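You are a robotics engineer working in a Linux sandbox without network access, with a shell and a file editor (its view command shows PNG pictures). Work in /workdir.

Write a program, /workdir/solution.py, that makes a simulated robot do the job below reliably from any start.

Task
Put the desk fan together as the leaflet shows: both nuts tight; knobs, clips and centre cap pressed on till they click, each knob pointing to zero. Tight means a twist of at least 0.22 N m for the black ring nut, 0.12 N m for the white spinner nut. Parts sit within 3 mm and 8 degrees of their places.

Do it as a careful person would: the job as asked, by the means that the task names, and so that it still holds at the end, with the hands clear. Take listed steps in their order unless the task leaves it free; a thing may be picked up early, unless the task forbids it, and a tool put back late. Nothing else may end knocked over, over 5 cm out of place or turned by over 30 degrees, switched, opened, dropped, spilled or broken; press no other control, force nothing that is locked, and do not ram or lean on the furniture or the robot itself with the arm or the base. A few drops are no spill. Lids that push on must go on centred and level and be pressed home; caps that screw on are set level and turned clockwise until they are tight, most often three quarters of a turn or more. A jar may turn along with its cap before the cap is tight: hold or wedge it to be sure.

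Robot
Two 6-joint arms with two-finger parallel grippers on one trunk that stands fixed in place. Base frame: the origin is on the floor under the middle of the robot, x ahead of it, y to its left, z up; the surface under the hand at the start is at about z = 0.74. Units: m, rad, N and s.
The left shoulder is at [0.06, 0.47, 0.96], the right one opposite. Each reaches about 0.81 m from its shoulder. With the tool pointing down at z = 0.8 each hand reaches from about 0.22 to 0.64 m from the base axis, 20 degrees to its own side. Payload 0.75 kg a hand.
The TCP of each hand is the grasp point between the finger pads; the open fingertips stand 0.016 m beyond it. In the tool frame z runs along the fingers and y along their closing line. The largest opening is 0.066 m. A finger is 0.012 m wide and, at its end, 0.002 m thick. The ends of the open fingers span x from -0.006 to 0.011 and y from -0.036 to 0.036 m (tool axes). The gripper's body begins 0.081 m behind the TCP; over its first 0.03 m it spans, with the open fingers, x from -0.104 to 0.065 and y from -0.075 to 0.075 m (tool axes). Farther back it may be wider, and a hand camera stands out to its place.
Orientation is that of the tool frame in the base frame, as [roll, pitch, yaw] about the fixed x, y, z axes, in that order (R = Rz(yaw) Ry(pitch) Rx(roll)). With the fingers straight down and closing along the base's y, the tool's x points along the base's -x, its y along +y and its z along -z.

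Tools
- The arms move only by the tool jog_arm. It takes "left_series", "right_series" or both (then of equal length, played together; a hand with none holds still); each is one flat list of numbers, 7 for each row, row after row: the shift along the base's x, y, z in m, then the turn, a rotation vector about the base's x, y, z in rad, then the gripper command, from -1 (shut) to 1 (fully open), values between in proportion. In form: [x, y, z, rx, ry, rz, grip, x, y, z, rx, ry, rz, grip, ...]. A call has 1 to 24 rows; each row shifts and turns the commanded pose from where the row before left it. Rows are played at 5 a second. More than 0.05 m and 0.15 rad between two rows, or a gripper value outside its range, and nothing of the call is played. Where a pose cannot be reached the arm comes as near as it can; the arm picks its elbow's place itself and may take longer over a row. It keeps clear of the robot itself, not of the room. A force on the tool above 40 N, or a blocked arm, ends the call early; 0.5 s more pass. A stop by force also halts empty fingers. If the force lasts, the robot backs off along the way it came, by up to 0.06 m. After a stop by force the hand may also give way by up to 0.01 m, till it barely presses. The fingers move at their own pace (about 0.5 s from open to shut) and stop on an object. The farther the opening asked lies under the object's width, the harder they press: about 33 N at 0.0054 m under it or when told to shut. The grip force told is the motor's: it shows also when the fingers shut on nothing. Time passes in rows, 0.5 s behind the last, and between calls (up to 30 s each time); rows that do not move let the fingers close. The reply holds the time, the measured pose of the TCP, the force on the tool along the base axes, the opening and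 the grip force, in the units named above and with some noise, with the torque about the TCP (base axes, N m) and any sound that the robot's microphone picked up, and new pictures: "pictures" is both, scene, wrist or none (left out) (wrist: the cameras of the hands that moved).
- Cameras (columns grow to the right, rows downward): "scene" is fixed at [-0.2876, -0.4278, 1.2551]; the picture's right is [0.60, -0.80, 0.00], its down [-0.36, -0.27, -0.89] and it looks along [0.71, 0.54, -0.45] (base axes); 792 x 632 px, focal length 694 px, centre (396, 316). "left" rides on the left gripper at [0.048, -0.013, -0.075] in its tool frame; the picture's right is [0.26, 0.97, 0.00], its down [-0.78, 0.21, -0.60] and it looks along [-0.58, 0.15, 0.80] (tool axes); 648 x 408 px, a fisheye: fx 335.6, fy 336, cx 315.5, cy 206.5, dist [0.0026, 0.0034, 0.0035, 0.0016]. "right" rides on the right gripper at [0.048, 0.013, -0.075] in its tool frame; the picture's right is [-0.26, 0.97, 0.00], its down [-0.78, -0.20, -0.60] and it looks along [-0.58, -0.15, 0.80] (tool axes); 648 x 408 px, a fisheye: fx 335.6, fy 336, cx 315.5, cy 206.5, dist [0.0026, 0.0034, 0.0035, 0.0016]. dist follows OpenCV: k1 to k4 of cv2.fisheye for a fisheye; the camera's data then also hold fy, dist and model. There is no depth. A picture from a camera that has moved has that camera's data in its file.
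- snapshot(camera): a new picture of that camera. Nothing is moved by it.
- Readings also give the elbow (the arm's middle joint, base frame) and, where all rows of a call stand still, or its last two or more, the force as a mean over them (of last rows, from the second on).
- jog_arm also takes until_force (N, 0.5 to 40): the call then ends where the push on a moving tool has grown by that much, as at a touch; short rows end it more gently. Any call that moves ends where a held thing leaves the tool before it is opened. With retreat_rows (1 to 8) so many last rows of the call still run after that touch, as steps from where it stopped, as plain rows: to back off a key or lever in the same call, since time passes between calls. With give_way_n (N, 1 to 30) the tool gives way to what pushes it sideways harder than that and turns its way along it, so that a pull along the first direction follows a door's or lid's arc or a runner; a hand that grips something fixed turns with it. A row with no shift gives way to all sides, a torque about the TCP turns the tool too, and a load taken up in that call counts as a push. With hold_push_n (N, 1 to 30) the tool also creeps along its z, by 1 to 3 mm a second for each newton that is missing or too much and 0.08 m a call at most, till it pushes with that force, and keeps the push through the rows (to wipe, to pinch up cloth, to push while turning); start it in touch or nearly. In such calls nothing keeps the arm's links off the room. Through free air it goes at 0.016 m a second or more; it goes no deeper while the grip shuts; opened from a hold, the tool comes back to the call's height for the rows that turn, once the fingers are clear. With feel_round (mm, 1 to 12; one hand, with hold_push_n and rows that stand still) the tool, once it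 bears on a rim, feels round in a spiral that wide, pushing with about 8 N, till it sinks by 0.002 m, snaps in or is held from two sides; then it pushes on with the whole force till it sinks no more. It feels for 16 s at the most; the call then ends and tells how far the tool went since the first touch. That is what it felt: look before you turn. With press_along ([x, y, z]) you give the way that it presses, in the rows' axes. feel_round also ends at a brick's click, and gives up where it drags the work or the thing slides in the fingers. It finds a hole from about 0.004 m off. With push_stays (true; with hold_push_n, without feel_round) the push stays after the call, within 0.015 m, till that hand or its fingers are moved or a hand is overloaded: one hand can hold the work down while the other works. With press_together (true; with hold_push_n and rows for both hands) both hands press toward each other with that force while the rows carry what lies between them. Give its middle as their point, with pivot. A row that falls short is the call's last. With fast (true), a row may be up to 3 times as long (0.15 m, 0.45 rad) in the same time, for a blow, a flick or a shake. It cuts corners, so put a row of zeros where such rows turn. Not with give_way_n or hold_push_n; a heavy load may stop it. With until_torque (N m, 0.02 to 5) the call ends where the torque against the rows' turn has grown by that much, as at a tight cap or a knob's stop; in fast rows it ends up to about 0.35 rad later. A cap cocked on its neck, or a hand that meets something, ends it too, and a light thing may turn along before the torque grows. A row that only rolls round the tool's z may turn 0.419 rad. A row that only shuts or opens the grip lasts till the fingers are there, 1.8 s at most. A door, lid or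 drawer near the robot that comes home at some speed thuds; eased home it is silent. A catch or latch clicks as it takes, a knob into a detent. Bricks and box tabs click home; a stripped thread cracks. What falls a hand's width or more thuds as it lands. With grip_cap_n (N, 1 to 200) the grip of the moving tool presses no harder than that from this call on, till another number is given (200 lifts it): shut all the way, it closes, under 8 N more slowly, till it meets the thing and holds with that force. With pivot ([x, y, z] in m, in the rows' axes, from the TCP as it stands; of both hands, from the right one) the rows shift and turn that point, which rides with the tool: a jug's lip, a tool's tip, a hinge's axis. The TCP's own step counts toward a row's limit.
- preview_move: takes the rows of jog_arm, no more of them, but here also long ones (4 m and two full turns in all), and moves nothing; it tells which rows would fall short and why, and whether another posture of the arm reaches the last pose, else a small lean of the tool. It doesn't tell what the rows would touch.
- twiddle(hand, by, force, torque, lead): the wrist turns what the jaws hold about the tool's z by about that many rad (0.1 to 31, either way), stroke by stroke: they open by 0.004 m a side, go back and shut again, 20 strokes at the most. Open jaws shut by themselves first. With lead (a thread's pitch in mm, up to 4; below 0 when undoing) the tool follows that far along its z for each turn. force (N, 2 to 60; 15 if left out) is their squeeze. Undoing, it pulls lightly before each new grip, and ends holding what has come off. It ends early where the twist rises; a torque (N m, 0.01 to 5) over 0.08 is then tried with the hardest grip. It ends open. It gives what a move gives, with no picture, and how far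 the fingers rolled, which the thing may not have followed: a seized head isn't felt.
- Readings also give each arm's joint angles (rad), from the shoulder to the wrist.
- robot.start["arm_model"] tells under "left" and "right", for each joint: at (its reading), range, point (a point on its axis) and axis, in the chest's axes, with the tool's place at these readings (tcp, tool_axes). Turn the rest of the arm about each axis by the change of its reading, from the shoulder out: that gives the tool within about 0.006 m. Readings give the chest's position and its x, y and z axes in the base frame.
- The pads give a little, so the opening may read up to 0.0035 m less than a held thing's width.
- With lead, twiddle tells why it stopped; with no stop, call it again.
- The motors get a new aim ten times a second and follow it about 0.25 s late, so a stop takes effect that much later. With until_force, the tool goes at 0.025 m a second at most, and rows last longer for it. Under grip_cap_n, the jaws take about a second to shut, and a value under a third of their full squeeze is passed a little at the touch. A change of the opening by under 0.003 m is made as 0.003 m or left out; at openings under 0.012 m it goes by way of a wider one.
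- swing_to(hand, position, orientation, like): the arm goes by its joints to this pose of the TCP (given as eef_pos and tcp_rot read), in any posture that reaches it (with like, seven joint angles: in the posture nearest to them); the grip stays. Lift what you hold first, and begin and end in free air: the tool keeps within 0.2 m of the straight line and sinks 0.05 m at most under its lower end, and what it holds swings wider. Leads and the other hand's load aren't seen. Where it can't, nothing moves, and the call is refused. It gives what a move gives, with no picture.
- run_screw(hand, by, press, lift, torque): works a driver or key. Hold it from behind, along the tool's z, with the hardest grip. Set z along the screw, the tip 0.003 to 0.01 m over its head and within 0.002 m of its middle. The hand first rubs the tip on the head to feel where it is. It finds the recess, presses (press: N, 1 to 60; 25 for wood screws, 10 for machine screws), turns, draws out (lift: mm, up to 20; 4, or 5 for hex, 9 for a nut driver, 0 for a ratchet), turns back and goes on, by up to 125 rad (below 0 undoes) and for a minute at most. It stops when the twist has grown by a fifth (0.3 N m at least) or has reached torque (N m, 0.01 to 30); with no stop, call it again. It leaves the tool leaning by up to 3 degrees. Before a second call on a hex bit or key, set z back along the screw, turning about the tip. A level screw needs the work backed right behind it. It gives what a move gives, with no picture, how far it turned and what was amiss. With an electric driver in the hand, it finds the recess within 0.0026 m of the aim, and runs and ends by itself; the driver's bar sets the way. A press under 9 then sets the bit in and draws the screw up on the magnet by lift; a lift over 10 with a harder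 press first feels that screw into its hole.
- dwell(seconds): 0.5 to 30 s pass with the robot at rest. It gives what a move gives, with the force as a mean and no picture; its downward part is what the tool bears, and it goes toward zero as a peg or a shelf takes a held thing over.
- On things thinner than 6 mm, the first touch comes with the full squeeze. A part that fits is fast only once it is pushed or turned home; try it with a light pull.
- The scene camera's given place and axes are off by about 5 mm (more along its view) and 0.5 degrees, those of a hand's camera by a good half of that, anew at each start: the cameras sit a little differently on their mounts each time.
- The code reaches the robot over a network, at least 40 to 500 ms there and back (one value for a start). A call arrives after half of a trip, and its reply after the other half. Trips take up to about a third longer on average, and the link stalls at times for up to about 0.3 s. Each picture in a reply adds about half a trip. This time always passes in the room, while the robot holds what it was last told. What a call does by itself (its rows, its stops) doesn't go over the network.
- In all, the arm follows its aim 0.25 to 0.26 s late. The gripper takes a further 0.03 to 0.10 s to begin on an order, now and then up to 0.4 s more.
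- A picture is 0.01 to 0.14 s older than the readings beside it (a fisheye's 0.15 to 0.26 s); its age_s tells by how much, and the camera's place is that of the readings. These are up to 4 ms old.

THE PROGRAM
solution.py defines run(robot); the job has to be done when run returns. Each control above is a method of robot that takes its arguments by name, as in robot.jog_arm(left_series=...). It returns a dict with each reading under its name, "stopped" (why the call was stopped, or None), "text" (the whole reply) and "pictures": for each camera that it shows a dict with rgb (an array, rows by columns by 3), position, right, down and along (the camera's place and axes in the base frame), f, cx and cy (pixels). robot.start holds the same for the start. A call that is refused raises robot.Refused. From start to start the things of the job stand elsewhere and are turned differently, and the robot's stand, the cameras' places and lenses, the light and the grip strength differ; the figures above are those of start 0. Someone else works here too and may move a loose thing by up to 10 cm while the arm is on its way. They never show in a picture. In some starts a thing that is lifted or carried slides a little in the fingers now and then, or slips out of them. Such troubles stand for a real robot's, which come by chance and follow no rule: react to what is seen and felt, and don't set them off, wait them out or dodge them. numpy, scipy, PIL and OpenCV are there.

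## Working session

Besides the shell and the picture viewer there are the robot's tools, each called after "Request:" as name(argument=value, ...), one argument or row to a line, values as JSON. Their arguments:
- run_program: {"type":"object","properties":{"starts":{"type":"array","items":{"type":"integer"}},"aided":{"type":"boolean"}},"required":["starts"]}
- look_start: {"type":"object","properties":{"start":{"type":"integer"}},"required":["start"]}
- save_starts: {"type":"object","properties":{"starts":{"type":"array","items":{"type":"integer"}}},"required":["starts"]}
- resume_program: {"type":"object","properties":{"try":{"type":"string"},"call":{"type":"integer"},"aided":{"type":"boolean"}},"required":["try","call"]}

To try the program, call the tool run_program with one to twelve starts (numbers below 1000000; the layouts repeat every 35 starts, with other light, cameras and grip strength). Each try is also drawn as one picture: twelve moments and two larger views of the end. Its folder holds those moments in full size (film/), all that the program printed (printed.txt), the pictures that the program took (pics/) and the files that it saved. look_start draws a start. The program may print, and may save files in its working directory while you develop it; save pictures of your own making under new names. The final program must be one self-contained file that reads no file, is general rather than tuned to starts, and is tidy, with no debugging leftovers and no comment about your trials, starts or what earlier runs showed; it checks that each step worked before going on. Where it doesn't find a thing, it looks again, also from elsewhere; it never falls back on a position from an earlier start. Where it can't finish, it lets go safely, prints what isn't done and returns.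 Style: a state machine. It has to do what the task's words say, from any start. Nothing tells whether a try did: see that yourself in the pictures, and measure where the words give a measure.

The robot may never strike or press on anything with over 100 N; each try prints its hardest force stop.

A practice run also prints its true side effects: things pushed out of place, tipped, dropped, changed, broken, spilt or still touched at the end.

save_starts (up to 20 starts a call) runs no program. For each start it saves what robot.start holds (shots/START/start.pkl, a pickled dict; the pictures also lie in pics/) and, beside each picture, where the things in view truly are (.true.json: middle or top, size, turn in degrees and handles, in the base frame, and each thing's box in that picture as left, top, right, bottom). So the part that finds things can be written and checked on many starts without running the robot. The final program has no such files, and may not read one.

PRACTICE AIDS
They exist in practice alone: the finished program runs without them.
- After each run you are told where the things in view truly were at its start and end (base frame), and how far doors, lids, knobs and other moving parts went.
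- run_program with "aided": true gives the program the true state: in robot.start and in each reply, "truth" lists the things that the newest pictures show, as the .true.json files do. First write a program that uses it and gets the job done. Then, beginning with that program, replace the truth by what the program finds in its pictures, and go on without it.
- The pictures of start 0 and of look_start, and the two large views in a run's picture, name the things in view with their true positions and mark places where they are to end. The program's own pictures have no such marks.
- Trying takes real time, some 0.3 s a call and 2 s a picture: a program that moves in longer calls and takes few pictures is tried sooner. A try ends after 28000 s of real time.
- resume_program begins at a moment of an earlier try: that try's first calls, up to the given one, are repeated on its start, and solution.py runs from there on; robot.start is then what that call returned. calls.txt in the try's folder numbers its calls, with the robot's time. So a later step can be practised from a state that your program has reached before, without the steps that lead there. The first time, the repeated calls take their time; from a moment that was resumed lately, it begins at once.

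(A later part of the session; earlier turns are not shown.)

```bash
cd /workdir && cat src/header.txt src/a_geometry.py src/b_shapes.py src/c_view.py
```

```text
"""Puts the desk fan together as its leaflet shows.

The hands' cameras survey the table, the stand is slid to where both arms reach it, and the parts
go on in the leaflet's order: knobs, white guard, ring nut, spacer, propeller, spinner nut, teal
guard, clips, centre cap.  Each part is lined up by fitting its edges and the fan's to pictures.
The state machine is the class Job at the end of this file.
"""
import copy
import math

import cv2
import numpy as np
from scipy.optimize import least_squares
from scipy.spatial import ConvexHull
from scipy.spatial.transform import Rotation

cv2.setNumThreads(1)

# ----------------------------------------------------------------------------------------------
# Rigid motions.  A pose is a 4 x 4 matrix; lengths are in metres, angles in radians.
# ----------------------------------------------------------------------------------------------

MM = 1e-3
DEG = math.pi / 180
UP = np.array([0.0, 0.0, 1.0])
norm = np.linalg.norm


def unit(v):
    return np.asarray(v, float) / max(norm(v), 1e-12)


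def wrap(angle, period=2 * math.pi):
    return (angle + period / 2) % period - period / 2


def heading(v):
    return math.atan2(v[1], v[0])


def along(angle):
    return np.array([math.cos(angle), math.sin(angle), 0.0])


def turn(rotvec):
    return cv2.Rodrigues(np.array(rotvec, float))[0]


def turn_of(rotation):
    return Rotation.from_matrix(rotation).as_rotvec()


def rot_y(angle):
    c, s = math.cos(angle), math.sin(angle)
    return np.array([[c, 0, s], [0, 1, 0], [-s, 0, c]])


def rot_z(angle):
    c, s = math.cos(angle), math.sin(angle)
    return np.array([[c, -s, 0], [s, c, 0], [0, 0, 1]])


def turn_between(a, b):
    """The shortest turn that takes direction a to direction b."""
    axis = np.cross(a, b)
    return turn(unit(axis) * math.atan2(norm(axis), np.dot(a, b)))


def angle_between(a, b):
    return math.atan2(norm(np.cross(a, b)), np.dot(a, b))


def pose(position=(0, 0, 0), rotation=None):
    result = np.eye(4)
    result[:3, 3] = position
    if rotation is not None:
        result[:3, :3] = rotation
    return result


def inverse(p):
    return pose(-p[:3, :3].T @ p[:3, 3], p[:3, :3].T)


def apply(p, points):
    return np.asarray(points, float) @ p[:3, :3].T + p[:3, 3]


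def nudged(p, step):
    """The pose shifted by step[:3] and turned about its own origin by step[3:]."""
    return pose(p[:3, 3] + step[:3], turn(step[3:]) @ p[:3, :3])


def difference(p, q):
    """The step that nudges q to p."""
    return np.r_[p[:3, 3] - q[:3, 3], turn_of(p[:3, :3] @ q[:3, :3].T)]


def raised(p, height):
    return pose(height * UP) @ p


def tilt_of(p):
    return math.acos(np.clip(p[2, 2], -1, 1))


def yaw_of(p):
    return math.atan2(p[1, 0] - p[0, 1], p[0, 0] + p[1, 1])
from a_geometry import *  # BUILD-DROP

# ----------------------------------------------------------------------------------------------
# Shapes: a body is a list of solids, each a rounded rectangle drawn out along its own z.
# ----------------------------------------------------------------------------------------------

# What lies on the inner side of an edge.  ANY marks a crease, where either side may be lighter.
ANY, LIGHT, DARK, TEAL, WARM = range(5)


def rounded_outline(a, b, radius, count):
    """Points and outward normals, evenly spread round a rounded rectangle of half sides a, b."""
    core = np.array([a - radius, b - radius])
    arc = radius * math.pi / 2
    lengths = np.array([2 * core[1], arc, 2 * core[0], arc] * 2)
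    ends = np.r_[0, np.cumsum(lengths)]
    way = (np.arange(count) + 0.5) / count * ends[-1]
    angle = np.interp(way, ends, np.repeat(np.arange(5), 2)[:9] * math.pi / 2)
    corners = core * [[1, -1], [1, 1], [1, 1], [-1, 1], [-1, 1], [-1, -1], [-1, -1], [1, -1], [1, -1]]
    normals = np.c_[np.cos(angle), np.sin(angle)]
    centres = np.c_[np.interp(way, ends, corners[:, 0]), np.interp(way, ends, corners[:, 1])]
    return centres + radius * normals, normals


def lifted(flat, z):
    return np.c_[flat, np.full(len(flat), z)]


class Solid:
    """Sizes are given in millimetres.  `shows` names the edges that can be seen in a picture:
    t top outline, c its near part (a crease), b bottom outline, s sides, h top of the hole.
    One that is not solid is a painted mark."""

    def __init__(self, outline, z, look=LIGHT, shows="tcbs", at=None, hole=None, pitch=2.5,
                 solid=True):
        self.outline = np.resize(np.array(outline, float), 3) * MM
        self.hole = None if hole is None else np.resize(np.array(hole, float), 3) * MM
        self.z = np.array(z, float) * MM
        self.look, self.shows, self.solid = look, shows, solid
        self.at = np.eye(4) if at is None else at
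        self.to_local = inverse(self.at)
        a, b, radius = self.outline
        count = 4 * max(3, round((4 * (a + b) - 1.72 * radius) / (4 * pitch * MM)))
        self.rim = rounded_outline(a, b, radius, count)
        self.bore = None if hole is None else rounded_outline(*self.hole, count)
        steps = max(2, round((z[1] - z[0]) / pitch))
        self.heights = np.interp((np.arange(steps) + 0.5) / steps, [0, 1], self.z)

    def edges(self, eye):
        """Points, tangents, outward directions, looks and visibility of the edges seen from eye."""
        eye = apply(self.to_local, eye)
        flat, normal = self.rim
        near = np.einsum("ij,ij->i", eye[:2] - flat, normal) > 0
        tangent = lifted(normal[:, ::-1] * [-1, 1], 0)
        rows = []
        for z, sense, name in ((self.z[1], 1, "t"), (self.z[0], -1, "b")):
            if name in self.shows:
                face_seen = (eye[2] - z) * sense > 0
                crease = near & face_seen & self.solid
                seen = (near & self.solid | face_seen) & (~crease | ("c" in self.shows))
                rows.append((lifted(flat, z), tangent, lifted(normal, sense),
                             np.where(crease, ANY, self.look), seen))
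        if "s" in self.shows:
            for side in (1, -1):
                foot, outward = self.contour(eye, side)
                count = len(self.heights)
                rows.append((np.c_[np.tile(foot, (count, 1)), self.heights], np.tile(UP, (count, 1)),
                             np.tile(np.r_[outward, 0], (count, 1)), np.full(count, self.look),
                             np.ones(count, bool)))
        if "h" in self.shows:
            flat, normal = self.bore
            far = np.einsum("ij,ij->i", eye[:2] - flat, normal) < 0
            rows.append((lifted(flat, self.z[1]), lifted(normal[:, ::-1] * [-1, 1], 0), lifted(-normal, 1),
                         np.full(len(flat), ANY), (~far | ("c" in self.shows)) & (eye[2] > self.z[1])))
        points, tangents, outward, looks, seen = (np.concatenate(column) for column in zip(*rows))
        rotation = self.at[:3, :3].T
        return apply(self.at, points), tangents @ rotation, outward @ rotation, looks, seen

    def contour(self, eye, side):
        """Where a ray from the eye grazes the side wall, and the wall's normal there."""
        radius = self.outline[2]
        corners = (self.outline[:2] - radius) * np.array([[1, 1], [1, -1], [-1, 1], [-1, -1]])
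        offset = corners - eye[:2]
        ahead = heading(-eye)
        grazing = (side * wrap(np.arctan2(offset[:, 1], offset[:, 0]) - ahead)
                   + np.arcsin(np.minimum(1, radius / np.maximum(norm(offset, axis=1), 1e-9))))
        best = np.argmax(grazing)
        outward = along(ahead + side * (grazing[best] + math.pi / 2))[:2]
        return corners[best] + radius * outward, outward

    def hides(self, points, eye, margin):
        """Which points lie behind this solid, grown by the margin, as seen from the eye."""
        points, eye = apply(self.to_local, points), apply(self.to_local, eye)
        ray = eye - points
        rise = np.where(np.abs(ray[:, 2]) < 1e-9, 1e-9, ray[:, 2])
        low, high = (self.z[0] - margin - points[:, 2]) / rise, (self.z[1] + margin - points[:, 2]) / rise
        enter, leave = np.maximum(np.minimum(low, high), 0), np.minimum(np.maximum(low, high), 1)
        first = points[:, :2] + ray[:, :2] * enter[:, None]
        last = points[:, :2] + ray[:, :2] * leave[:, None]
        core, radius = self.outline[:2] - self.outline[2], self.outline[2] + margin
        hit = enter < leave
        across = ray[:, 1::-1] * [1, -1]
        for axis in (across, -across, first - np.clip(first, -core, core), last - np.clip(last, -core, core)):
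            nearest = np.minimum((first * axis).sum(1), (last * axis).sum(1))
            hit &= nearest <= np.abs(axis) @ core + max(radius, 1e-5) * norm(axis, axis=1)
        if self.hole is not None:
            core, radius = self.hole[:2] - self.hole[2], max(self.hole[2] - margin, 1e-5)
            hit &= np.maximum(norm(first - np.clip(first, -core, core), axis=1),
                              norm(last - np.clip(last, -core, core), axis=1)) > radius
        return hit

    def skin(self, step):
        """Points spread over the solid's surface."""
        a, b, radius = self.outline
        depth = min(a, b) if self.hole is None else a - self.hole[0]
        rings = [(0.0, z) for z in np.linspace(*self.z, 2 + int(np.ptp(self.z) / step))]
        rings += [(inset, self.z[1]) for inset in np.arange(depth - 0.1 * MM, step / 2, -2 * step)]
        return apply(self.at, np.concatenate([
            lifted(rounded_outline(a - inset, b - inset, max(radius - inset, 0), 4 + int(3.5 * (a + b - 2 * inset) / step))[0], z)
            for inset, z in rings]))


class Wire:
    """A straight edge from one point to another, in millimetres, that hides nothing."""

    solid, shows, at = False, "edge", np.eye(4)

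    def __init__(self, first, last, outward, look, count):
        first, last = np.array(first, float) * MM, np.array(last, float) * MM
        shares = (np.arange(count) + 0.7) / (count + 0.4)
        self.rows = (first + shares[:, None] * (last - first), np.tile(unit(last - first), (count, 1)),
                     np.tile(np.array(outward, float), (count, 1)), np.full(count, look), np.ones(count, bool))

    def edges(self, eye):
        points, tangents, outward, looks, seen = self.rows
        rotation = self.at[:3, :3].T
        return apply(self.at, points), tangents @ rotation, outward @ rotation, looks, seen


class Body:
    def __init__(self, solids):
        self.solids = list(solids)

    def __add__(self, other):
        return Body(self.solids + other.solids)

    def moved(self, where):
        solids = [copy.copy(solid) for solid in self.solids]
        for solid in solids:
            solid.at = where @ solid.at
            solid.to_local = inverse(solid.at)
        return Body(solids)

    def all_edges(self, eye):
        rows = [solid.edges(eye) for solid in self.solids if solid.shows]
        return [np.concatenate(column) for column in zip(*rows)]

    def hides(self, points, eye, margin):
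        hidden = np.zeros(len(points), bool)
        for solid in self.solids:
            if solid.solid:
                hidden |= solid.hides(points, eye, margin)
        return hidden

    def edges(self, eye):
        """The edges in sight from the eye: points, tangents, outward directions and looks."""
        *columns, seen = self.all_edges(eye)
        seen[seen] = ~self.hides(columns[0][seen], eye, -0.2 * MM)
        return [column[seen] for column in columns]


class Hull:
    """The convex hull of some points."""

    def __init__(self, points):
        self.planes = np.unique(np.round(ConvexHull(points).equations, 5), axis=0)
        self.bounds = np.min(points, 0) - 20 * MM, np.max(points, 0) + 20 * MM

    def distance(self, points):
        """About how far the nearest of these points lies from it, up to two centimetres."""
        near = points[((points > self.bounds[0]) & (points < self.bounds[1])).all(1)]
        return (near @ self.planes[:, :3].T + self.planes[:, 3]).max(1).min(initial=20 * MM)


def placed(x=0.0, y=0.0, z=0.0, rotation=None):
    return pose(np.array([x, y, z], float) * MM, rotation)


def round_about(degrees):
    return pose(rotation=rot_z(degrees * DEG))
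from b_shapes import *  # BUILD-DROP

# ----------------------------------------------------------------------------------------------
# Pictures, and the fitting of bodies to their edges.
# ----------------------------------------------------------------------------------------------


class View:
    """One picture with its lens.  Points are given in the camera's frame (right, down, along)."""

    def __init__(self, picture):
        self.smooth = cv2.GaussianBlur(np.asarray(picture["rgb"], np.uint16) * 256, (0, 0), 0.7)
        self.height, self.width = self.smooth.shape[:2]
        axes = np.c_[picture["right"], picture["down"], picture["along"]]
        self.pose = pose(picture["position"], Rotation.from_matrix(axes).as_matrix())
        self.fisheye = picture.get("model") == "fisheye"
        self.focal = np.array([picture["f"], picture.get("fy", picture["f"])], float)
        self.centre = np.array([picture["cx"], picture["cy"]], float) - (0 if self.fisheye else 0.5)
        self.bend = np.r_[np.asarray(picture.get("dist", np.zeros(4)), float)[3::-1], 1]
        self.free = np.ones((self.height, self.width), bool)

    def project(self, points):
        points = np.asarray(points, float)
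        if not self.fisheye:
            return points[..., :2] / np.maximum(points[..., 2:], 1e-6) * self.focal + self.centre
        aside = np.hypot(points[..., :1], points[..., 1:2]) + 1e-12
        angle = np.arctan2(aside, points[..., 2:])
        return points[..., :2] * (angle * np.polyval(self.bend, angle ** 2) / aside) * self.focal + self.centre

    def rays(self, pixels):
        flat = (np.asarray(pixels, float) - self.centre) / self.focal
        bent = np.hypot(flat[..., :1], flat[..., 1:]) + 1e-12
        angle = bent if self.fisheye else np.arctan(bent)
        for _ in range(5 if self.fisheye else 0):
            angle = bent / np.polyval(self.bend, angle ** 2)
        return np.concatenate([flat / bent * np.sin(angle), np.cos(angle)], axis=-1)

    def sees(self, pixels, border=3):
        """Which pixels lie in the picture and are not covered by the hand."""
        column, row = np.round(np.nan_to_num(pixels)).astype(int).T
        inside = (column >= border) & (column < self.width - border) & (row >= border) & (row < self.height - border)
        return inside & self.free[np.clip(row, 0, self.height - 1), np.clip(column, 0, self.width - 1)]

    def colours(self, pixels):
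        pixels = np.asarray(pixels, np.float32)
        grid = pixels.reshape(-1, 1, 2) if pixels.ndim < 3 else pixels.reshape(len(pixels), -1, 2)
        found = cv2.remap(self.smooth, grid, None, cv2.INTER_LINEAR, borderMode=cv2.BORDER_REPLICATE)
        return found.reshape(pixels.shape[:-1] + (3,)) / np.float32(256)


# For each look, the mix of log colours that falls where an edge is crossed from the inside.
FALLING = np.array([[0, 0, 0], [0.2, 0.3, 0.5], [-0.4, -0.4, -0.2], [-1, 0.5, 0.5], [1, 0, -1]], np.float32)


def edge_strength(inner, outer, looks):
    """How strongly the colours on the two sides speak of an edge with that look."""
    mean = (inner + outer).sum(-1) / 6
    strength = norm(inner - outer, axis=-1) / np.sqrt(mean + 12)
    fall = np.einsum("n...c,nc->n...", np.log((inner + 12) / (outer + 12)), FALLING[looks])
    plain = (looks == ANY).reshape((-1,) + (1,) * (fall.ndim - 1))
    return np.where(plain | (fall > 0), strength, 0)


class Outline:
    """The edges of a body as they should lie in a picture.  `blockers` are (body, pose) pairs."""

    def __init__(self, view, body, where, blockers=()):
        points, tangents, outward, looks = body.edges(inverse(where)[:3, 3])
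        points = apply(where, points)
        seen = view.sees(view.project(points))
        for other, other_where in blockers:
            back = inverse(other_where)
            seen[seen] = ~other.hides(apply(back, points[seen]), back[:3, 3], 1.0 * MM)
        self.points, self.looks = points[seen], looks[seen]
        self.pixels = view.project(self.points)
        self.slopes = np.stack([view.project(self.points + 1e-5 * axis) - self.pixels for axis in np.eye(3)], 2) / 1e-5
        tangents, outward = (np.einsum("nij,nj->ni", self.slopes, v[seen] @ where[:3, :3].T) for v in (tangents, outward))
        normals = tangents[:, ::-1] * [1, -1] / np.maximum(norm(tangents, axis=1), 1e-9)[:, None]
        self.normals = normals * np.where((normals * outward).sum(1) < 0, -1, 1)[:, None]

    def __len__(self):
        return len(self.points)

    def profiles(self, view, reach, step=0.5):
        """Offsets along the normals, in pixels, and the edge strength at each."""
        span = round(1 / step)
        offsets = np.arange(-round(reach / step) - span, round(reach / step) + span + 1) * step
        colours = view.colours(self.pixels[:, None] + offsets[:, None] * self.normals[:, None])
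        return offsets[span:-span], edge_strength(colours[:, :-2 * span], colours[:, 2 * span:], self.looks)

    def match(self, view, spread):
        """For each point, how far off the likeliest edge lies along its normal, and how sure that is."""
        offsets, strength = self.profiles(view, 2.5 * spread + 1)
        before, middle, after = strength[:, :-2], strength[:, 1:-1], strength[:, 2:]
        sure = np.where((middle > before) & (middle >= after), middle ** 2 / (middle ** 2 + 1.5), 0)
        best = np.argmax(sure * np.exp(-0.5 * (offsets[1:-1] / (1.5 * spread)) ** 2), axis=1)
        pick = np.arange(len(self)), best
        curve = np.minimum(before[pick] - 2 * middle[pick] + after[pick], -1e-6)
        shift = np.clip(0.5 * (before[pick] - after[pick]) / curve, -1, 1)
        return offsets[1:-1][best] + shift * (offsets[1] - offsets[0]), sure[pick]

    def jacobian(self, origin):
        """How the points move along their normals for a step of the body in the camera's frame."""
        by_shift = np.einsum("ni,nij->nj", self.normals, self.slopes)
        return np.c_[by_shift, np.cross(self.points - origin, by_shift)]


class Fit:
    """A pose in the camera's frame, its covariance, and the share of the edges that bear it out."""

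    def __init__(self, where, covariance=None, support=0.0, count=0):
        self.where, self.covariance, self.support, self.count = where, covariance, support, count


def spread_of(shift, twist, axes=None):
    """Covariance of a pose from standard deviations along the given axes."""
    frame = np.kron(np.eye(2), np.eye(3) if axes is None else axes)
    return frame @ np.diag(np.r_[np.resize(shift, 3), np.resize(twist, 3)] ** 2) @ frame.T


def fit_edges(view, body, where, expected, covariance, blockers=(), spreads=(4, 3, 2, 1.5, 1, 0.8, 0.8)):
    """Draw the body's pose onto the picture's edges, held by what is expected of it."""
    prior = np.linalg.inv(covariance)
    fit = Fit(where, covariance)
    for spread in spreads:
        outline = Outline(view, body, where, blockers)
        if len(outline) < 8:
            return Fit(where, covariance)
        offsets, sure = outline.match(view, spread)
        jacobian = outline.jacobian(where[:3, 3])
        wanted = difference(expected, where)
        step = np.zeros(6)
        for _ in range(4):
            misses = offsets - jacobian @ step
            weights = sure / (1 + (misses / spread) ** 2) ** 2 / max(spread, 1.0) ** 2
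            information = jacobian.T @ (jacobian * weights[:, None]) + prior
            step = np.linalg.solve(information, jacobian.T @ (weights * offsets) + prior @ wanted)
        where = nudged(where, step)
        support = float(np.mean(sure * np.exp(-0.5 * (offsets - jacobian @ step) ** 2)))
        fit = Fit(where, np.linalg.inv(information), support, len(outline))
    return fit


def slide(view, body, where, reach, blockers=()):
    """Search the picture round a pose for the best match of the body's outline, by turning the
    camera.  Returns the score and the pose."""
    outline = Outline(view, body, where, blockers)
    if len(outline) < 8:
        return 0.0, where
    chosen = np.unique(np.linspace(0, len(outline) - 1, 160).astype(int))
    stride = max(1.5, reach / 12)
    line = np.arange(-math.ceil(reach / stride), math.ceil(reach / stride) + 1) * stride
    shifts = np.stack(np.meshgrid(line, line), -1).reshape(-1, 2)
    pixels = outline.pixels[chosen, None] + shifts
    across = outline.normals[chosen, None] * (0.6 + 0.6 * stride)
    strength = edge_strength(view.colours(pixels - across), view.colours(pixels + across), outline.looks[chosen])
    scores = (strength ** 2 / (strength ** 2 + 6)).mean(0)
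    best = np.argmax(scores)
    middle = outline.pixels.mean(0)
    swing = turn_between(view.rays(middle), view.rays(middle + shifts[best]))
    return float(scores[best]), pose(rotation=swing) @ where


def sight(view, body, guesses, shift, twist, reach=0.0, blockers=(), tries=3):
    """The best fit near any of the guessed poses, all in the base frame.  Shift and twist say how
    far it may be from its guess, and the reach how far round each guess the picture is searched."""
    back = inverse(view.pose)
    blockers = [(other, back @ where) for other, where in blockers]
    covariance = spread_of(shift, twist, back[:3, :3])
    starts = [(0.0, back @ guess, back @ guess) for guess in guesses]
    if reach:
        pixels = reach * view.focal[0] / norm(starts[0][1][:3, 3])
        starts = [(*slide(view, body, guess, pixels, blockers), guess) for _, _, guess in starts]
        starts = sorted(starts, key=lambda start: -start[0])[:tries]
    fits = [fit_edges(view, body, start, guess, covariance, blockers) for _, start, guess in starts]
    best = max(fits, key=lambda fit: fit.support)
    best.pose = view.pose @ best.where
    return best
```

```bash
cd /workdir && cat src/d_fingers.py src/e_parts.py src/i_skills.py
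```

```text
from c_view import *  # BUILD-DROP

# ----------------------------------------------------------------------------------------------
# The fingers as the hand's camera sees them.  Millimetres in the tool frame; y counts outward
# from the pad.
# ----------------------------------------------------------------------------------------------

FULL_GAP = 0.066
TIP_X = 2.5
TIP_Z = 16.0
FINGER_HULLS = (
    [(4.8, -0.1, 16), (-4.8, -0.1, 16), (4.8, 2.2, 16), (-4.8, 2.2, 16),
     (17, 4.5, -40), (16.3, 26.2, -40), (-25, 5.5, -40), (-25, 26, -40)],
    [(x, y, z) for y in (5.5, 26) for x, z in ((17, -38), (21, -40.5), (23.5, -46), (23.5, -52), (21.5, -57), (17, -61),
                                               (17, -80), (-29, -80), (-29, -52), (-25, -40))],
)


def finger_points(points, side, gap):
    return (np.array(points, float) + [TIP_X, gap / MM / 2, 0]) * [1, side, 1]


def open_fingers(gap):
    """The outlines of both fingers near their tips."""
    wires = []
    for side in (1, -1):
        near, far, outer, outer_root, far_root = finger_points(
            [(4.82, -0.09, TIP_Z), (-4.82, -0.09, TIP_Z), (4.82, 2.16, TIP_Z), (14.18, 21.86, -30), (-17.8, 3.53, -20)],
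            side, gap)
        wires += [Wire(outer, outer_root, (0, side, 0.3), DARK, 30), Wire(far, far_root, (-1, 0, 0), DARK, 30),
                  Wire(far, near, (0, 0, 1), DARK, 10)]
    return Body(wires)


def mask_fingers(view, mount, gap):
    """Mark the pixels that the fingers cover."""
    covered = np.zeros(view.free.shape, np.uint8)
    shares = np.linspace(0, 1, 7)[:, None, None, None]
    for side in (1, -1):
        for hull in FINGER_HULLS:
            corners = apply(inverse(mount), finger_points(hull, side, gap) * MM)
            pixels = view.project(corners[:, None] * shares + corners * (1 - shares)).reshape(-1, 2)
            cv2.fillConvexPoly(covered, cv2.convexHull(np.round(pixels).astype(np.int32)), 1)
    view.free = cv2.dilate(covered, np.ones((5, 5), np.uint8)) == 0


def fit_mount(view, given, gap):
    """The camera's true place on the hand, from the open fingers in its picture."""
    expected = inverse(given)
    covariance = spread_of((3 * MM, 3 * MM, 6 * MM), 0.3 * DEG)
    lever = np.eye(6)
    lever[:3, 3:] = np.cross(np.eye(3), expected[:3, 3]).T
    covariance = lever @ covariance @ lever.T
    starts = [nudged(expected, np.array([0, down, depth, 0, 0, 0]) * MM) for down in (-2, 2) for depth in (-6, 0, 6)]
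    fits = [fit_edges(view, open_fingers(gap), start, expected, covariance, spreads=(10, 8, 6, 4, 3, 2, 1, 0.7, 0.7))
            for start in starts]
    best = max(fits, key=lambda fit: fit.support)
    return inverse(best.where), best.support
from d_fingers import *  # BUILD-DROP

# ----------------------------------------------------------------------------------------------
# The parts of the fan.  Each has its origin in the middle of its underside and z along its axis;
# the stand's origin is under the motor's axis, with the knobs toward -y.
# ----------------------------------------------------------------------------------------------

TAB_RADIUS = 84.3
TAB_ANGLES = (45, 135, 225, 315)
KNOB_X, KNOB_Y = 32.0, -66.0


def stand_body():
    solids = [Solid((62.1, 72.1, 22.5), (0, 20.8), shows="tc", at=placed(0, -22), pitch=4),
              Solid((62, 72, 22.4), (1, 18), ANY, "b", placed(0, -22), pitch=8),
              Solid(26.9, (45.9, 87.8)),
              Solid((12.6, 12.6, 0.3), (87.8, 93.1), ANY, "tc"),
              Solid(9.9, (93.1, 106.4), ANY, "tc"),
              Solid(2.8, (106.4, 144), ANY, "ts")]
    for side in (-1, 1):
        solids += [Solid(2.85, (22, 30.5), ANY, "s", placed(side * KNOB_X, KNOB_Y), pitch=1.5),
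                   Solid((3.2, 9.9, 0.5), (22, 71.3), ANY, "tcs", placed(side * 31.3, 0), pitch=4),
                   Solid(7.55, (34.6, 39.1), TEAL, "tbs", placed(0, 0, 62.5, rot_y(side * 90 * DEG)))]
        for vent in (rot_z(angle * DEG) for angle in range(0, 360, 20)):
            solids.append(Wire(vent @ (27, side * 1.2, 54), vent @ (27, side * 1.2, 72), vent @ (0, side, 0), DARK, 4))
    return Body(solids)


def white_guard_body():
    solids = [Solid(76.6, (26, 36.3), shows="tcbsh", hole=71.9, pitch=4),
              Solid(27.2, (0, 5.2), shows="tch", hole=(13.2, 13.2, 0.2))]
    for tab in map(round_about, TAB_ANGLES):
        solids += [Solid((9.4, 7, 2), (32, 36.5), shows="t", at=tab @ placed(82.3)),
                   Solid(2.4, (36.5, 48.9), ANY, "ts", tab @ placed(TAB_RADIUS))]
    return Body(solids)


def teal_guard_body():
    solids = [Solid(76.5, (0, 6), TEAL, "bs", hole=72.5, pitch=4),
              Solid(21.7, (30, 33.2), TEAL, "t"),
              Solid(9.8, (33.2, 43.5), ANY, "tc")]
    for tab in map(round_about, TAB_ANGLES):
        solids += [Solid((9.4, 6.9, 2), (0, 4.7), TEAL, "tb", tab @ placed(82.3)),
                   Solid(3.8, (0, 4.7), ANY, "hc", tab @ placed(TAB_RADIUS), hole=2.8, solid=False)]
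    return Body(solids)


def propeller_body():
    blade = np.array([(16.1, -13.6, 3.5), (25.9, -25.4, 2.8), (35.8, -33.4, 2.8), (44.2, -33.5, 3.8),
                      (52.9, -28.6, 5.2), (62.0, -11.5, 8.3), (62.8, 6.1, 10.9), (56.7, 22.2, 13.5),
                      (49.1, 30.4, 14.9), (41.0, 32.5, 16.0), (30.9, 28.3, 16.6), (17.2, 13.9, 15.8)])
    solids = [Solid(15.1, (0, 20), ANY, "tch", hole=3.0, pitch=1.5)]
    for angle in (0, 120, 240):
        corners = blade @ rot_z(angle * DEG).T
        solids += [Wire(a, b, np.cross(b - a, UP), WARM, 4) for a, b in zip(corners, corners[1:])]
    return Body(solids)


def knob_body(look):
    return Body([Solid(13.1, (0, 13.7), look, "tbs", pitch=1.5),
                 Solid((1.2, 5.1, 0.1), (15.9, 16), LIGHT, "t", placed(0, 5.9), pitch=0.8, solid=False)])


def lid_body(radius, height, *marks):
    return Body([Solid(radius, (0, height), ANY, "t", pitch=1.5),
                 Solid(radius, (0, height - 1), ANY, "bs", pitch=1.5), *marks])


def hoops(*rings):
    """Thin rings, as (radius, height) pairs, that stand in for a guard's wires."""
    return [Solid(radius, (z - 1, z), hole=radius - 1) for radius, z in rings]


class Kind:
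    """A sort of part.  Sizes are given in millimetres.
    tint: the mixes of log colours in which it stands out from what lies round it
    period: the turn in degrees after which it looks the same, 0 if it is round
    hold: the width between the pads, the height of their middle, and of the fingertips"""

    def __init__(self, name, body, radius, height, tint, hold, period=0, bulk=()):
        self.name, self.body, self.tint, self.period = name, body, np.atleast_2d(np.asarray(tint, np.float32)), period
        self.radius, self.height = radius * MM, height * MM
        self.small = radius < 30
        self.width, self.hold_z, self.tips_z = np.array(hold) * MM
        solids = [solid for solid in body.solids if solid.solid] + list(bulk)
        self.skin = np.concatenate([solid.skin(5 * MM) for solid in solids]
                                   + [solid.rows[0] for solid in body.solids if isinstance(solid, Wire)])
        self.hull = Hull(self.skin)
        self.opening = min(self.width + 14 * MM, FULL_GAP)
        self.release = min(self.width + 10 * MM, FULL_GAP)
        self.hover = max(35 * MM, self.height - self.tips_z + 15 * MM)


BLACK, WHITE, BRIGHT = (-0.4, -0.4, -0.4), (0, 0.6, 2.4), 3 * np.eye(3, dtype=np.float32)
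STAND = Kind("stand", stand_body(), 104, 144, BRIGHT, (53.8, 82, 73), 360)
SPEED_KNOB = Kind("speed knob", knob_body(DARK), 13.1, 16, BLACK, (26.2, 10, 5), 360)
TIMER_KNOB = Kind("timer knob", knob_body(WARM), 13.1, 16, (1, -1, 0), (26.2, 10, 5), 360)
WHITE_GUARD = Kind("white guard", white_guard_body(), 92, 49, BRIGHT, (4.7, 32, 28.3), 90,
                   hoops((50, 5), (62, 10), (71, 20)))
RING_NUT = Kind("ring nut", Body([Solid(20.1, (0, 9.8), DARK, "tbsh", hole=11.1, pitch=1.5)]),
                20.1, 10, BLACK, (39.5, 5.5, 2))
SPACER = Kind("spacer", Body([Solid(8.05, (0, 8.3), WARM, "tcbsh", hole=3.0, pitch=1)]),
              8.05, 8.3, (-0.3, 1.5, -1.2), (16.1, 5, 2.2))
PROPELLER = Kind("propeller", propeller_body(), 63, 20, [(1, -1, 0), (0.5, 0, -0.5)], (30.2, 17, 13.8), 120)
SPINNER_NUT = Kind("spinner nut", lid_body(12.1, 13.5), 12.1, 14.5, WHITE, (24.2, 8, 4))
TEAL_GUARD = Kind("teal guard", teal_guard_body(), 92, 44, (-2, 1, 1), (19.6, 39, 35.3), 90,
                  hoops((76, 14), (70, 22), (60, 28), (45, 32), (33, 33)))
CLIP = Kind("clip", Body([Solid(6.35, (0, 11.4), DARK, "tbs", pitch=1)]), 6.35, 12.6, BLACK, (12.7, 8.5, 4.5))
CAP = Kind("centre cap", lid_body(19.1, 12.7, Solid(13.95, (13.9, 14), DARK, "t", pitch=2, solid=False),
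                                  Solid(12.15, (13.9, 14), LIGHT, "t", pitch=2, solid=False)),
           19.1, 14, WHITE, (38.2, 8, 4))
KNOBS, NUTS, GUARDS = (SPEED_KNOB, TIMER_KNOB), (RING_NUT, SPINNER_NUT), (WHITE_GUARD, TEAL_GUARD)


class Thing:
    """One part and where it lies."""

    def __init__(self, kind, where):
        self.kind, self.pose = kind, where

    @property
    def middle(self):
        return apply(self.pose, UP * self.kind.height / 2)

    @property
    def upright(self):
        return tilt_of(self.pose) < 7 * DEG

    @property
    def skin(self):
        return apply(self.pose, self.kind.skin)

    def covers(self, place):
        """Whether the place lies within its outline or right at it, seen from above."""
        if self.kind is STAND:
            return bool(np.all(np.abs(apply(inverse(self.pose), [*place[:2], 0])[:2] / MM - (0, -22)) < (62, 72)))
        radius = {PROPELLER: 20 * MM, WHITE_GUARD: 70 * MM, TEAL_GUARD: 76 * MM}.get(self.kind, self.kind.radius + 4 * MM)
        return norm(self.middle[:2] - place[:2]) < radius
from h_room import *  # BUILD-DROP

# ----------------------------------------------------------------------------------------------
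# Looking and moving: what the steps of the job are made of.
# ----------------------------------------------------------------------------------------------

# Poses from which a hand surveys its half of the table: x, y, and yaw and lean in degrees.
SWEEP = ((0.27, 0.42, 0, 0), (0.39, 0.43, 0, 0), (0.51, 0.42, 0, 5), (0.49, 0.16, -15, 5), (0.38, 0.14, -15, 0), (0.27, 0.13, -15, 0))
FAN_SHIFT, FAN_TWIST = np.array([3, 3, 2]) * MM, np.array([0.01, 0.01, 0.03])


def levelled(where):
    return level_at(*where[:2, 3], yaw_of(where))


class Worker:
    """The arms, what is known of the room, the plan in hand, and the pose of the part in the tool's
    frame while it is held."""

    def __init__(self, robot):
        self.link = Link(robot)
        self.arms = [Arm(self.link, name) for name in ("left", "right")]
        self.arm, self.gauge = self.arms[0], Gauge(self.arms)
        self.room = self.plan = self.held = None

    @property
    def kind(self):
        return self.plan.thing.kind

    @property
    def fan(self):
        return self.room.fan

    @property
    def grips(self):
        """Whether the fingers are shut on something as wide as the part."""
        return self.arm.opening == 0 and max(self.kind.width - 3.8 * MM, 1.5 * MM) < self.arm.gap < self.kind.width + 2.5 * MM

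    def use(self, arm):
        """Let this arm work, once the other has withdrawn."""
        if arm is not self.arm:
            self.park()
            self.arm = arm

    def park(self):
        self.travel(pose((0.28, 0.42 * self.arm.side, 1.02), DOWN))

    def travel(self, target, **options):
        load = None if self.held is None else self.plan.thing
        path = self.room.route(self.arm, target, load, self.held) if self.room else [self.arm.joints_for(target)]
        return self.arm.follow(path, **options)

    def look_from(self, target):
        return self.arm.view(self.travel(target, rest=2, look=True))

    def rise(self, height):
        """Go straight up, as far as the arm reaches, and look."""
        while height > 5 * MM and self.arm.joints_for(raised(self.arm.tool, height))[2] < JOINT_RANGE[0, 2] - 0.1:
            height -= 3 * MM
        return self.arm.view(self.arm.move(raised(self.arm.tool, height), pace=0.02, rest=2, look=True))

    def open(self, opening):
        self.held = None
        self.arm.grip(opening, grip_cap_n=200)

    def sweep(self, swing):
        """Pictures of the whole table, with the hands turned aside by the swing."""
        views = []
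        for arm in self.arms:
            self.use(arm)
            arm.opening = FULL_GAP
            own = [self.look_from(pose((x, y * arm.side, 1.0), hand_turn((yaw + swing) * arm.side * DEG, lean * DEG)))
                   for x, y, yaw, lean in SWEEP]
            if not self.gauge.sightings:
                arm.mount = max((fit_mount(view, arm.mount, view.gap) for view in own[2:]), key=lambda found: found[1])[0]
            views += map(arm.locate, own)
        return views

    def circle(self, point, distance, count):
        """Pictures of the point from several sides, with both hands."""
        views = []
        for arm in sorted(self.arms, key=lambda arm: arm is not self.arm):
            tools = self.room.vantages(arm, point, distance)
            for tool in tools[::1 + (len(tools) - 1) // count] if tools else ():
                self.use(arm)
                views.append(self.look_from(tool))
        return views

    def calibrate(self, views):
        """Find the stand and the guards, and from them the arms' errors.  More pictures are added."""
        marks = find_landmarks(views, Board(views))
        if not marks or marks[0].kind is not STAND:
            raise Setback("the stand is not in sight")
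        self.gauge.add(marks, views, (20 if self.gauge.sure else 45) * MM)
        parts, things = (self.fan.parts, self.room.things) if self.room else ([], [])
        self.room = Room(self.arms, Board(views), Fan(marks[0].pose, parts), marks[1:] + things)
        closer = self.circle(apply(self.fan.pose, 60 * MM * UP), 0.27, len(VANTAGES))
        self.gauge.add(marks, closer, 20 * MM)
        if not self.gauge.sure:
            raise Setback("too few pictures show the stand")
        views[:] = [view.arm.locate(view) for view in views + closer]
        self.room = Room(self.arms, Board(views), Fan(marks[0].pose, parts), marks[1:])
        self.note("gauge", [sum(s[0] is a for s in self.gauge.sightings) for a in self.arms], *[a.errors[:6] / DEG for a in self.arms])  # DEBUG

    def find_fan(self, view, blockers=(), reach=0.0, doubt=1.0):
        """Correct the fan's pose from this picture.  With a reach it is sought far round if need be."""
        fan = self.fan
        fit = sight(view, fan.body, [fan.pose], doubt * FAN_SHIFT, doubt * FAN_TWIST, reach, blockers)
        if reach and fit.support < 0.4:
            steps = np.arange(-0.1, 0.11, 0.04)
            guesses = [pose((x, y, 0)) @ levelled(fan.pose) @ round_about(yaw) for x in steps for y in steps for yaw in (-20, 0, 20)]
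            wide = sight(view, fan.body, guesses, (20 * MM, 20 * MM, 2 * MM), (0.01, 0.01, 0.2), 25 * MM, blockers, tries=6)
            fit = wide if wide.support > fit.support + 0.1 else fit
        self.seen("fan", view, fan.body, fit, fan.pose, blockers)  # DEBUG
        if fit.support > 0.33:
            fan.pose = fit.pose
        elif reach:
            raise Setback("the fan does not show where it should stand")

    def recognise(self, views, reach):
        """Find the planned part again near its place, and move the grasp along with it.  Tells whether
        the plan still suits the way it lies."""
        thing, kind, blockers = self.plan.thing, self.kind, self.room.blockers(self.plan.thing)
        where = end_for_end(views, kind, examine(views, kind, thing.middle[:2], self.room.board, reach, blockers).pose)
        fit = pin_down(views[-1], kind, [where], (3 * MM, 3 * MM, 2 * MM), (1 * DEG, 1 * DEG, 5 * DEG), 5 * MM * kind.small, blockers)
        self.seen("loose", views[-1], kind.body, fit, thing.pose, blockers)  # DEBUG
        if fit.support < 0.45:
            self.rejected.append(thing)
            raise Setback(f"the {kind.name} is not where it was")
        before, old = thing.middle, thing.pose
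        thing.pose = min((fit.pose @ round_about(yaw) for yaw in range(0, 360, kind.period or 2)),
                         key=lambda turned: norm(difference(turned, old)[3:]))
        step = difference(thing.pose, old)
        self.plan.grasp = pose(thing.middle, rot_z(step[5])) @ pose(-before) @ self.plan.grasp
        if kind is STAND:
            self.fan.pose = thing.pose
        return norm(step[:3]) < 12 * MM and norm(step[3:]) < 8 * DEG

    def find_held(self, view, shift, twist, blockers=()):
        """Correct the pose of the part in the hand from this picture, also if it has slid."""
        if not self.grips:
            raise Setback(f"the {self.kind.name} has slipped out")
        tool, body = self.arm.tool, self.kind.body
        guesses = [tool @ self.held @ round_about(yaw) for yaw in ((0, -3, 3, -6, 6) if self.kind in GUARDS else (0,))]
        fit = sight(view, body, guesses, shift, twist, 0.0, blockers)
        if fit.support < 0.65:
            pads = placed(TIP_X, 0, TIP_Z - 4)
            slid = [tool @ placed(x, 0, z) @ pads @ pose(rotation=rot_y(tip * DEG)) @ inverse(pads) @ self.held
                    for x, z, tip in ((4, 0, 0), (-4, 0, 0), (0, 4, 0), (0, -3, 0), (0, 0, 8), (0, 0, -8))]
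            other = sight(view, body, slid, 2 * MM, 0.06, 0.0, blockers)
            fit = other if other.support > fit.support + 0.1 else fit
        self.seen("held", view, body, fit, guesses[0], blockers)  # DEBUG
        if fit.support > 0.25:
            self.held = inverse(tool) @ fit.pose

    def at_height(self, height):
        """The pose of the part over its seat with its underside so high above the stand's."""
        return self.fan.pose @ raised(self.plan.seat, height - self.plan.seat[2, 3])

    def height_of(self, where):
        return (inverse(self.fan.pose) @ where)[2, 3]

    def find_both(self, view, reach=0.0):
        """Correct the poses of the held part and of the fan below it.  The teal guard hides too much
        of the fan to tell anything new about it."""
        self.find_held(view, 1.2 * MM, 0.02, [(self.fan.body, self.fan.pose)])
        hiding = [(self.kind.body, self.arm.tool @ self.held)]
        if self.kind is TEAL_GUARD:
            self.find_fan(view, hiding, doubt=0.1)
        else:
            self.find_fan(view, hiding, reach)

    def find_on_fan(self, view, heights, shift, twist):
        """The fit of the part that has been let go over its seat, at about one of these heights."""
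        self.find_fan(view, [(self.kind.body, self.at_height(heights[0]))])
        blockers = [(self.fan.body, self.fan.pose)]
        fit = sight(view, self.kind.body, list(map(self.at_height, heights)), shift, twist, 0.0, blockers)
        self.seen("on fan", view, self.kind.body, fit, self.at_height(SEATS[self.kind].end), blockers)  # DEBUG
        return fit

    def lower(self, height):
        """Take the held part straight down to this height on the fan, and tell how far above it stays."""
        arm = self.arm
        drop = self.height_of(arm.tool @ self.held) - height
        arm.move(pose(-drop * self.fan.pose[:3, 2]) @ arm.tool, free=False, pace=0.004, rest=1)
        return self.height_of(arm.tool @ self.held) - height
```

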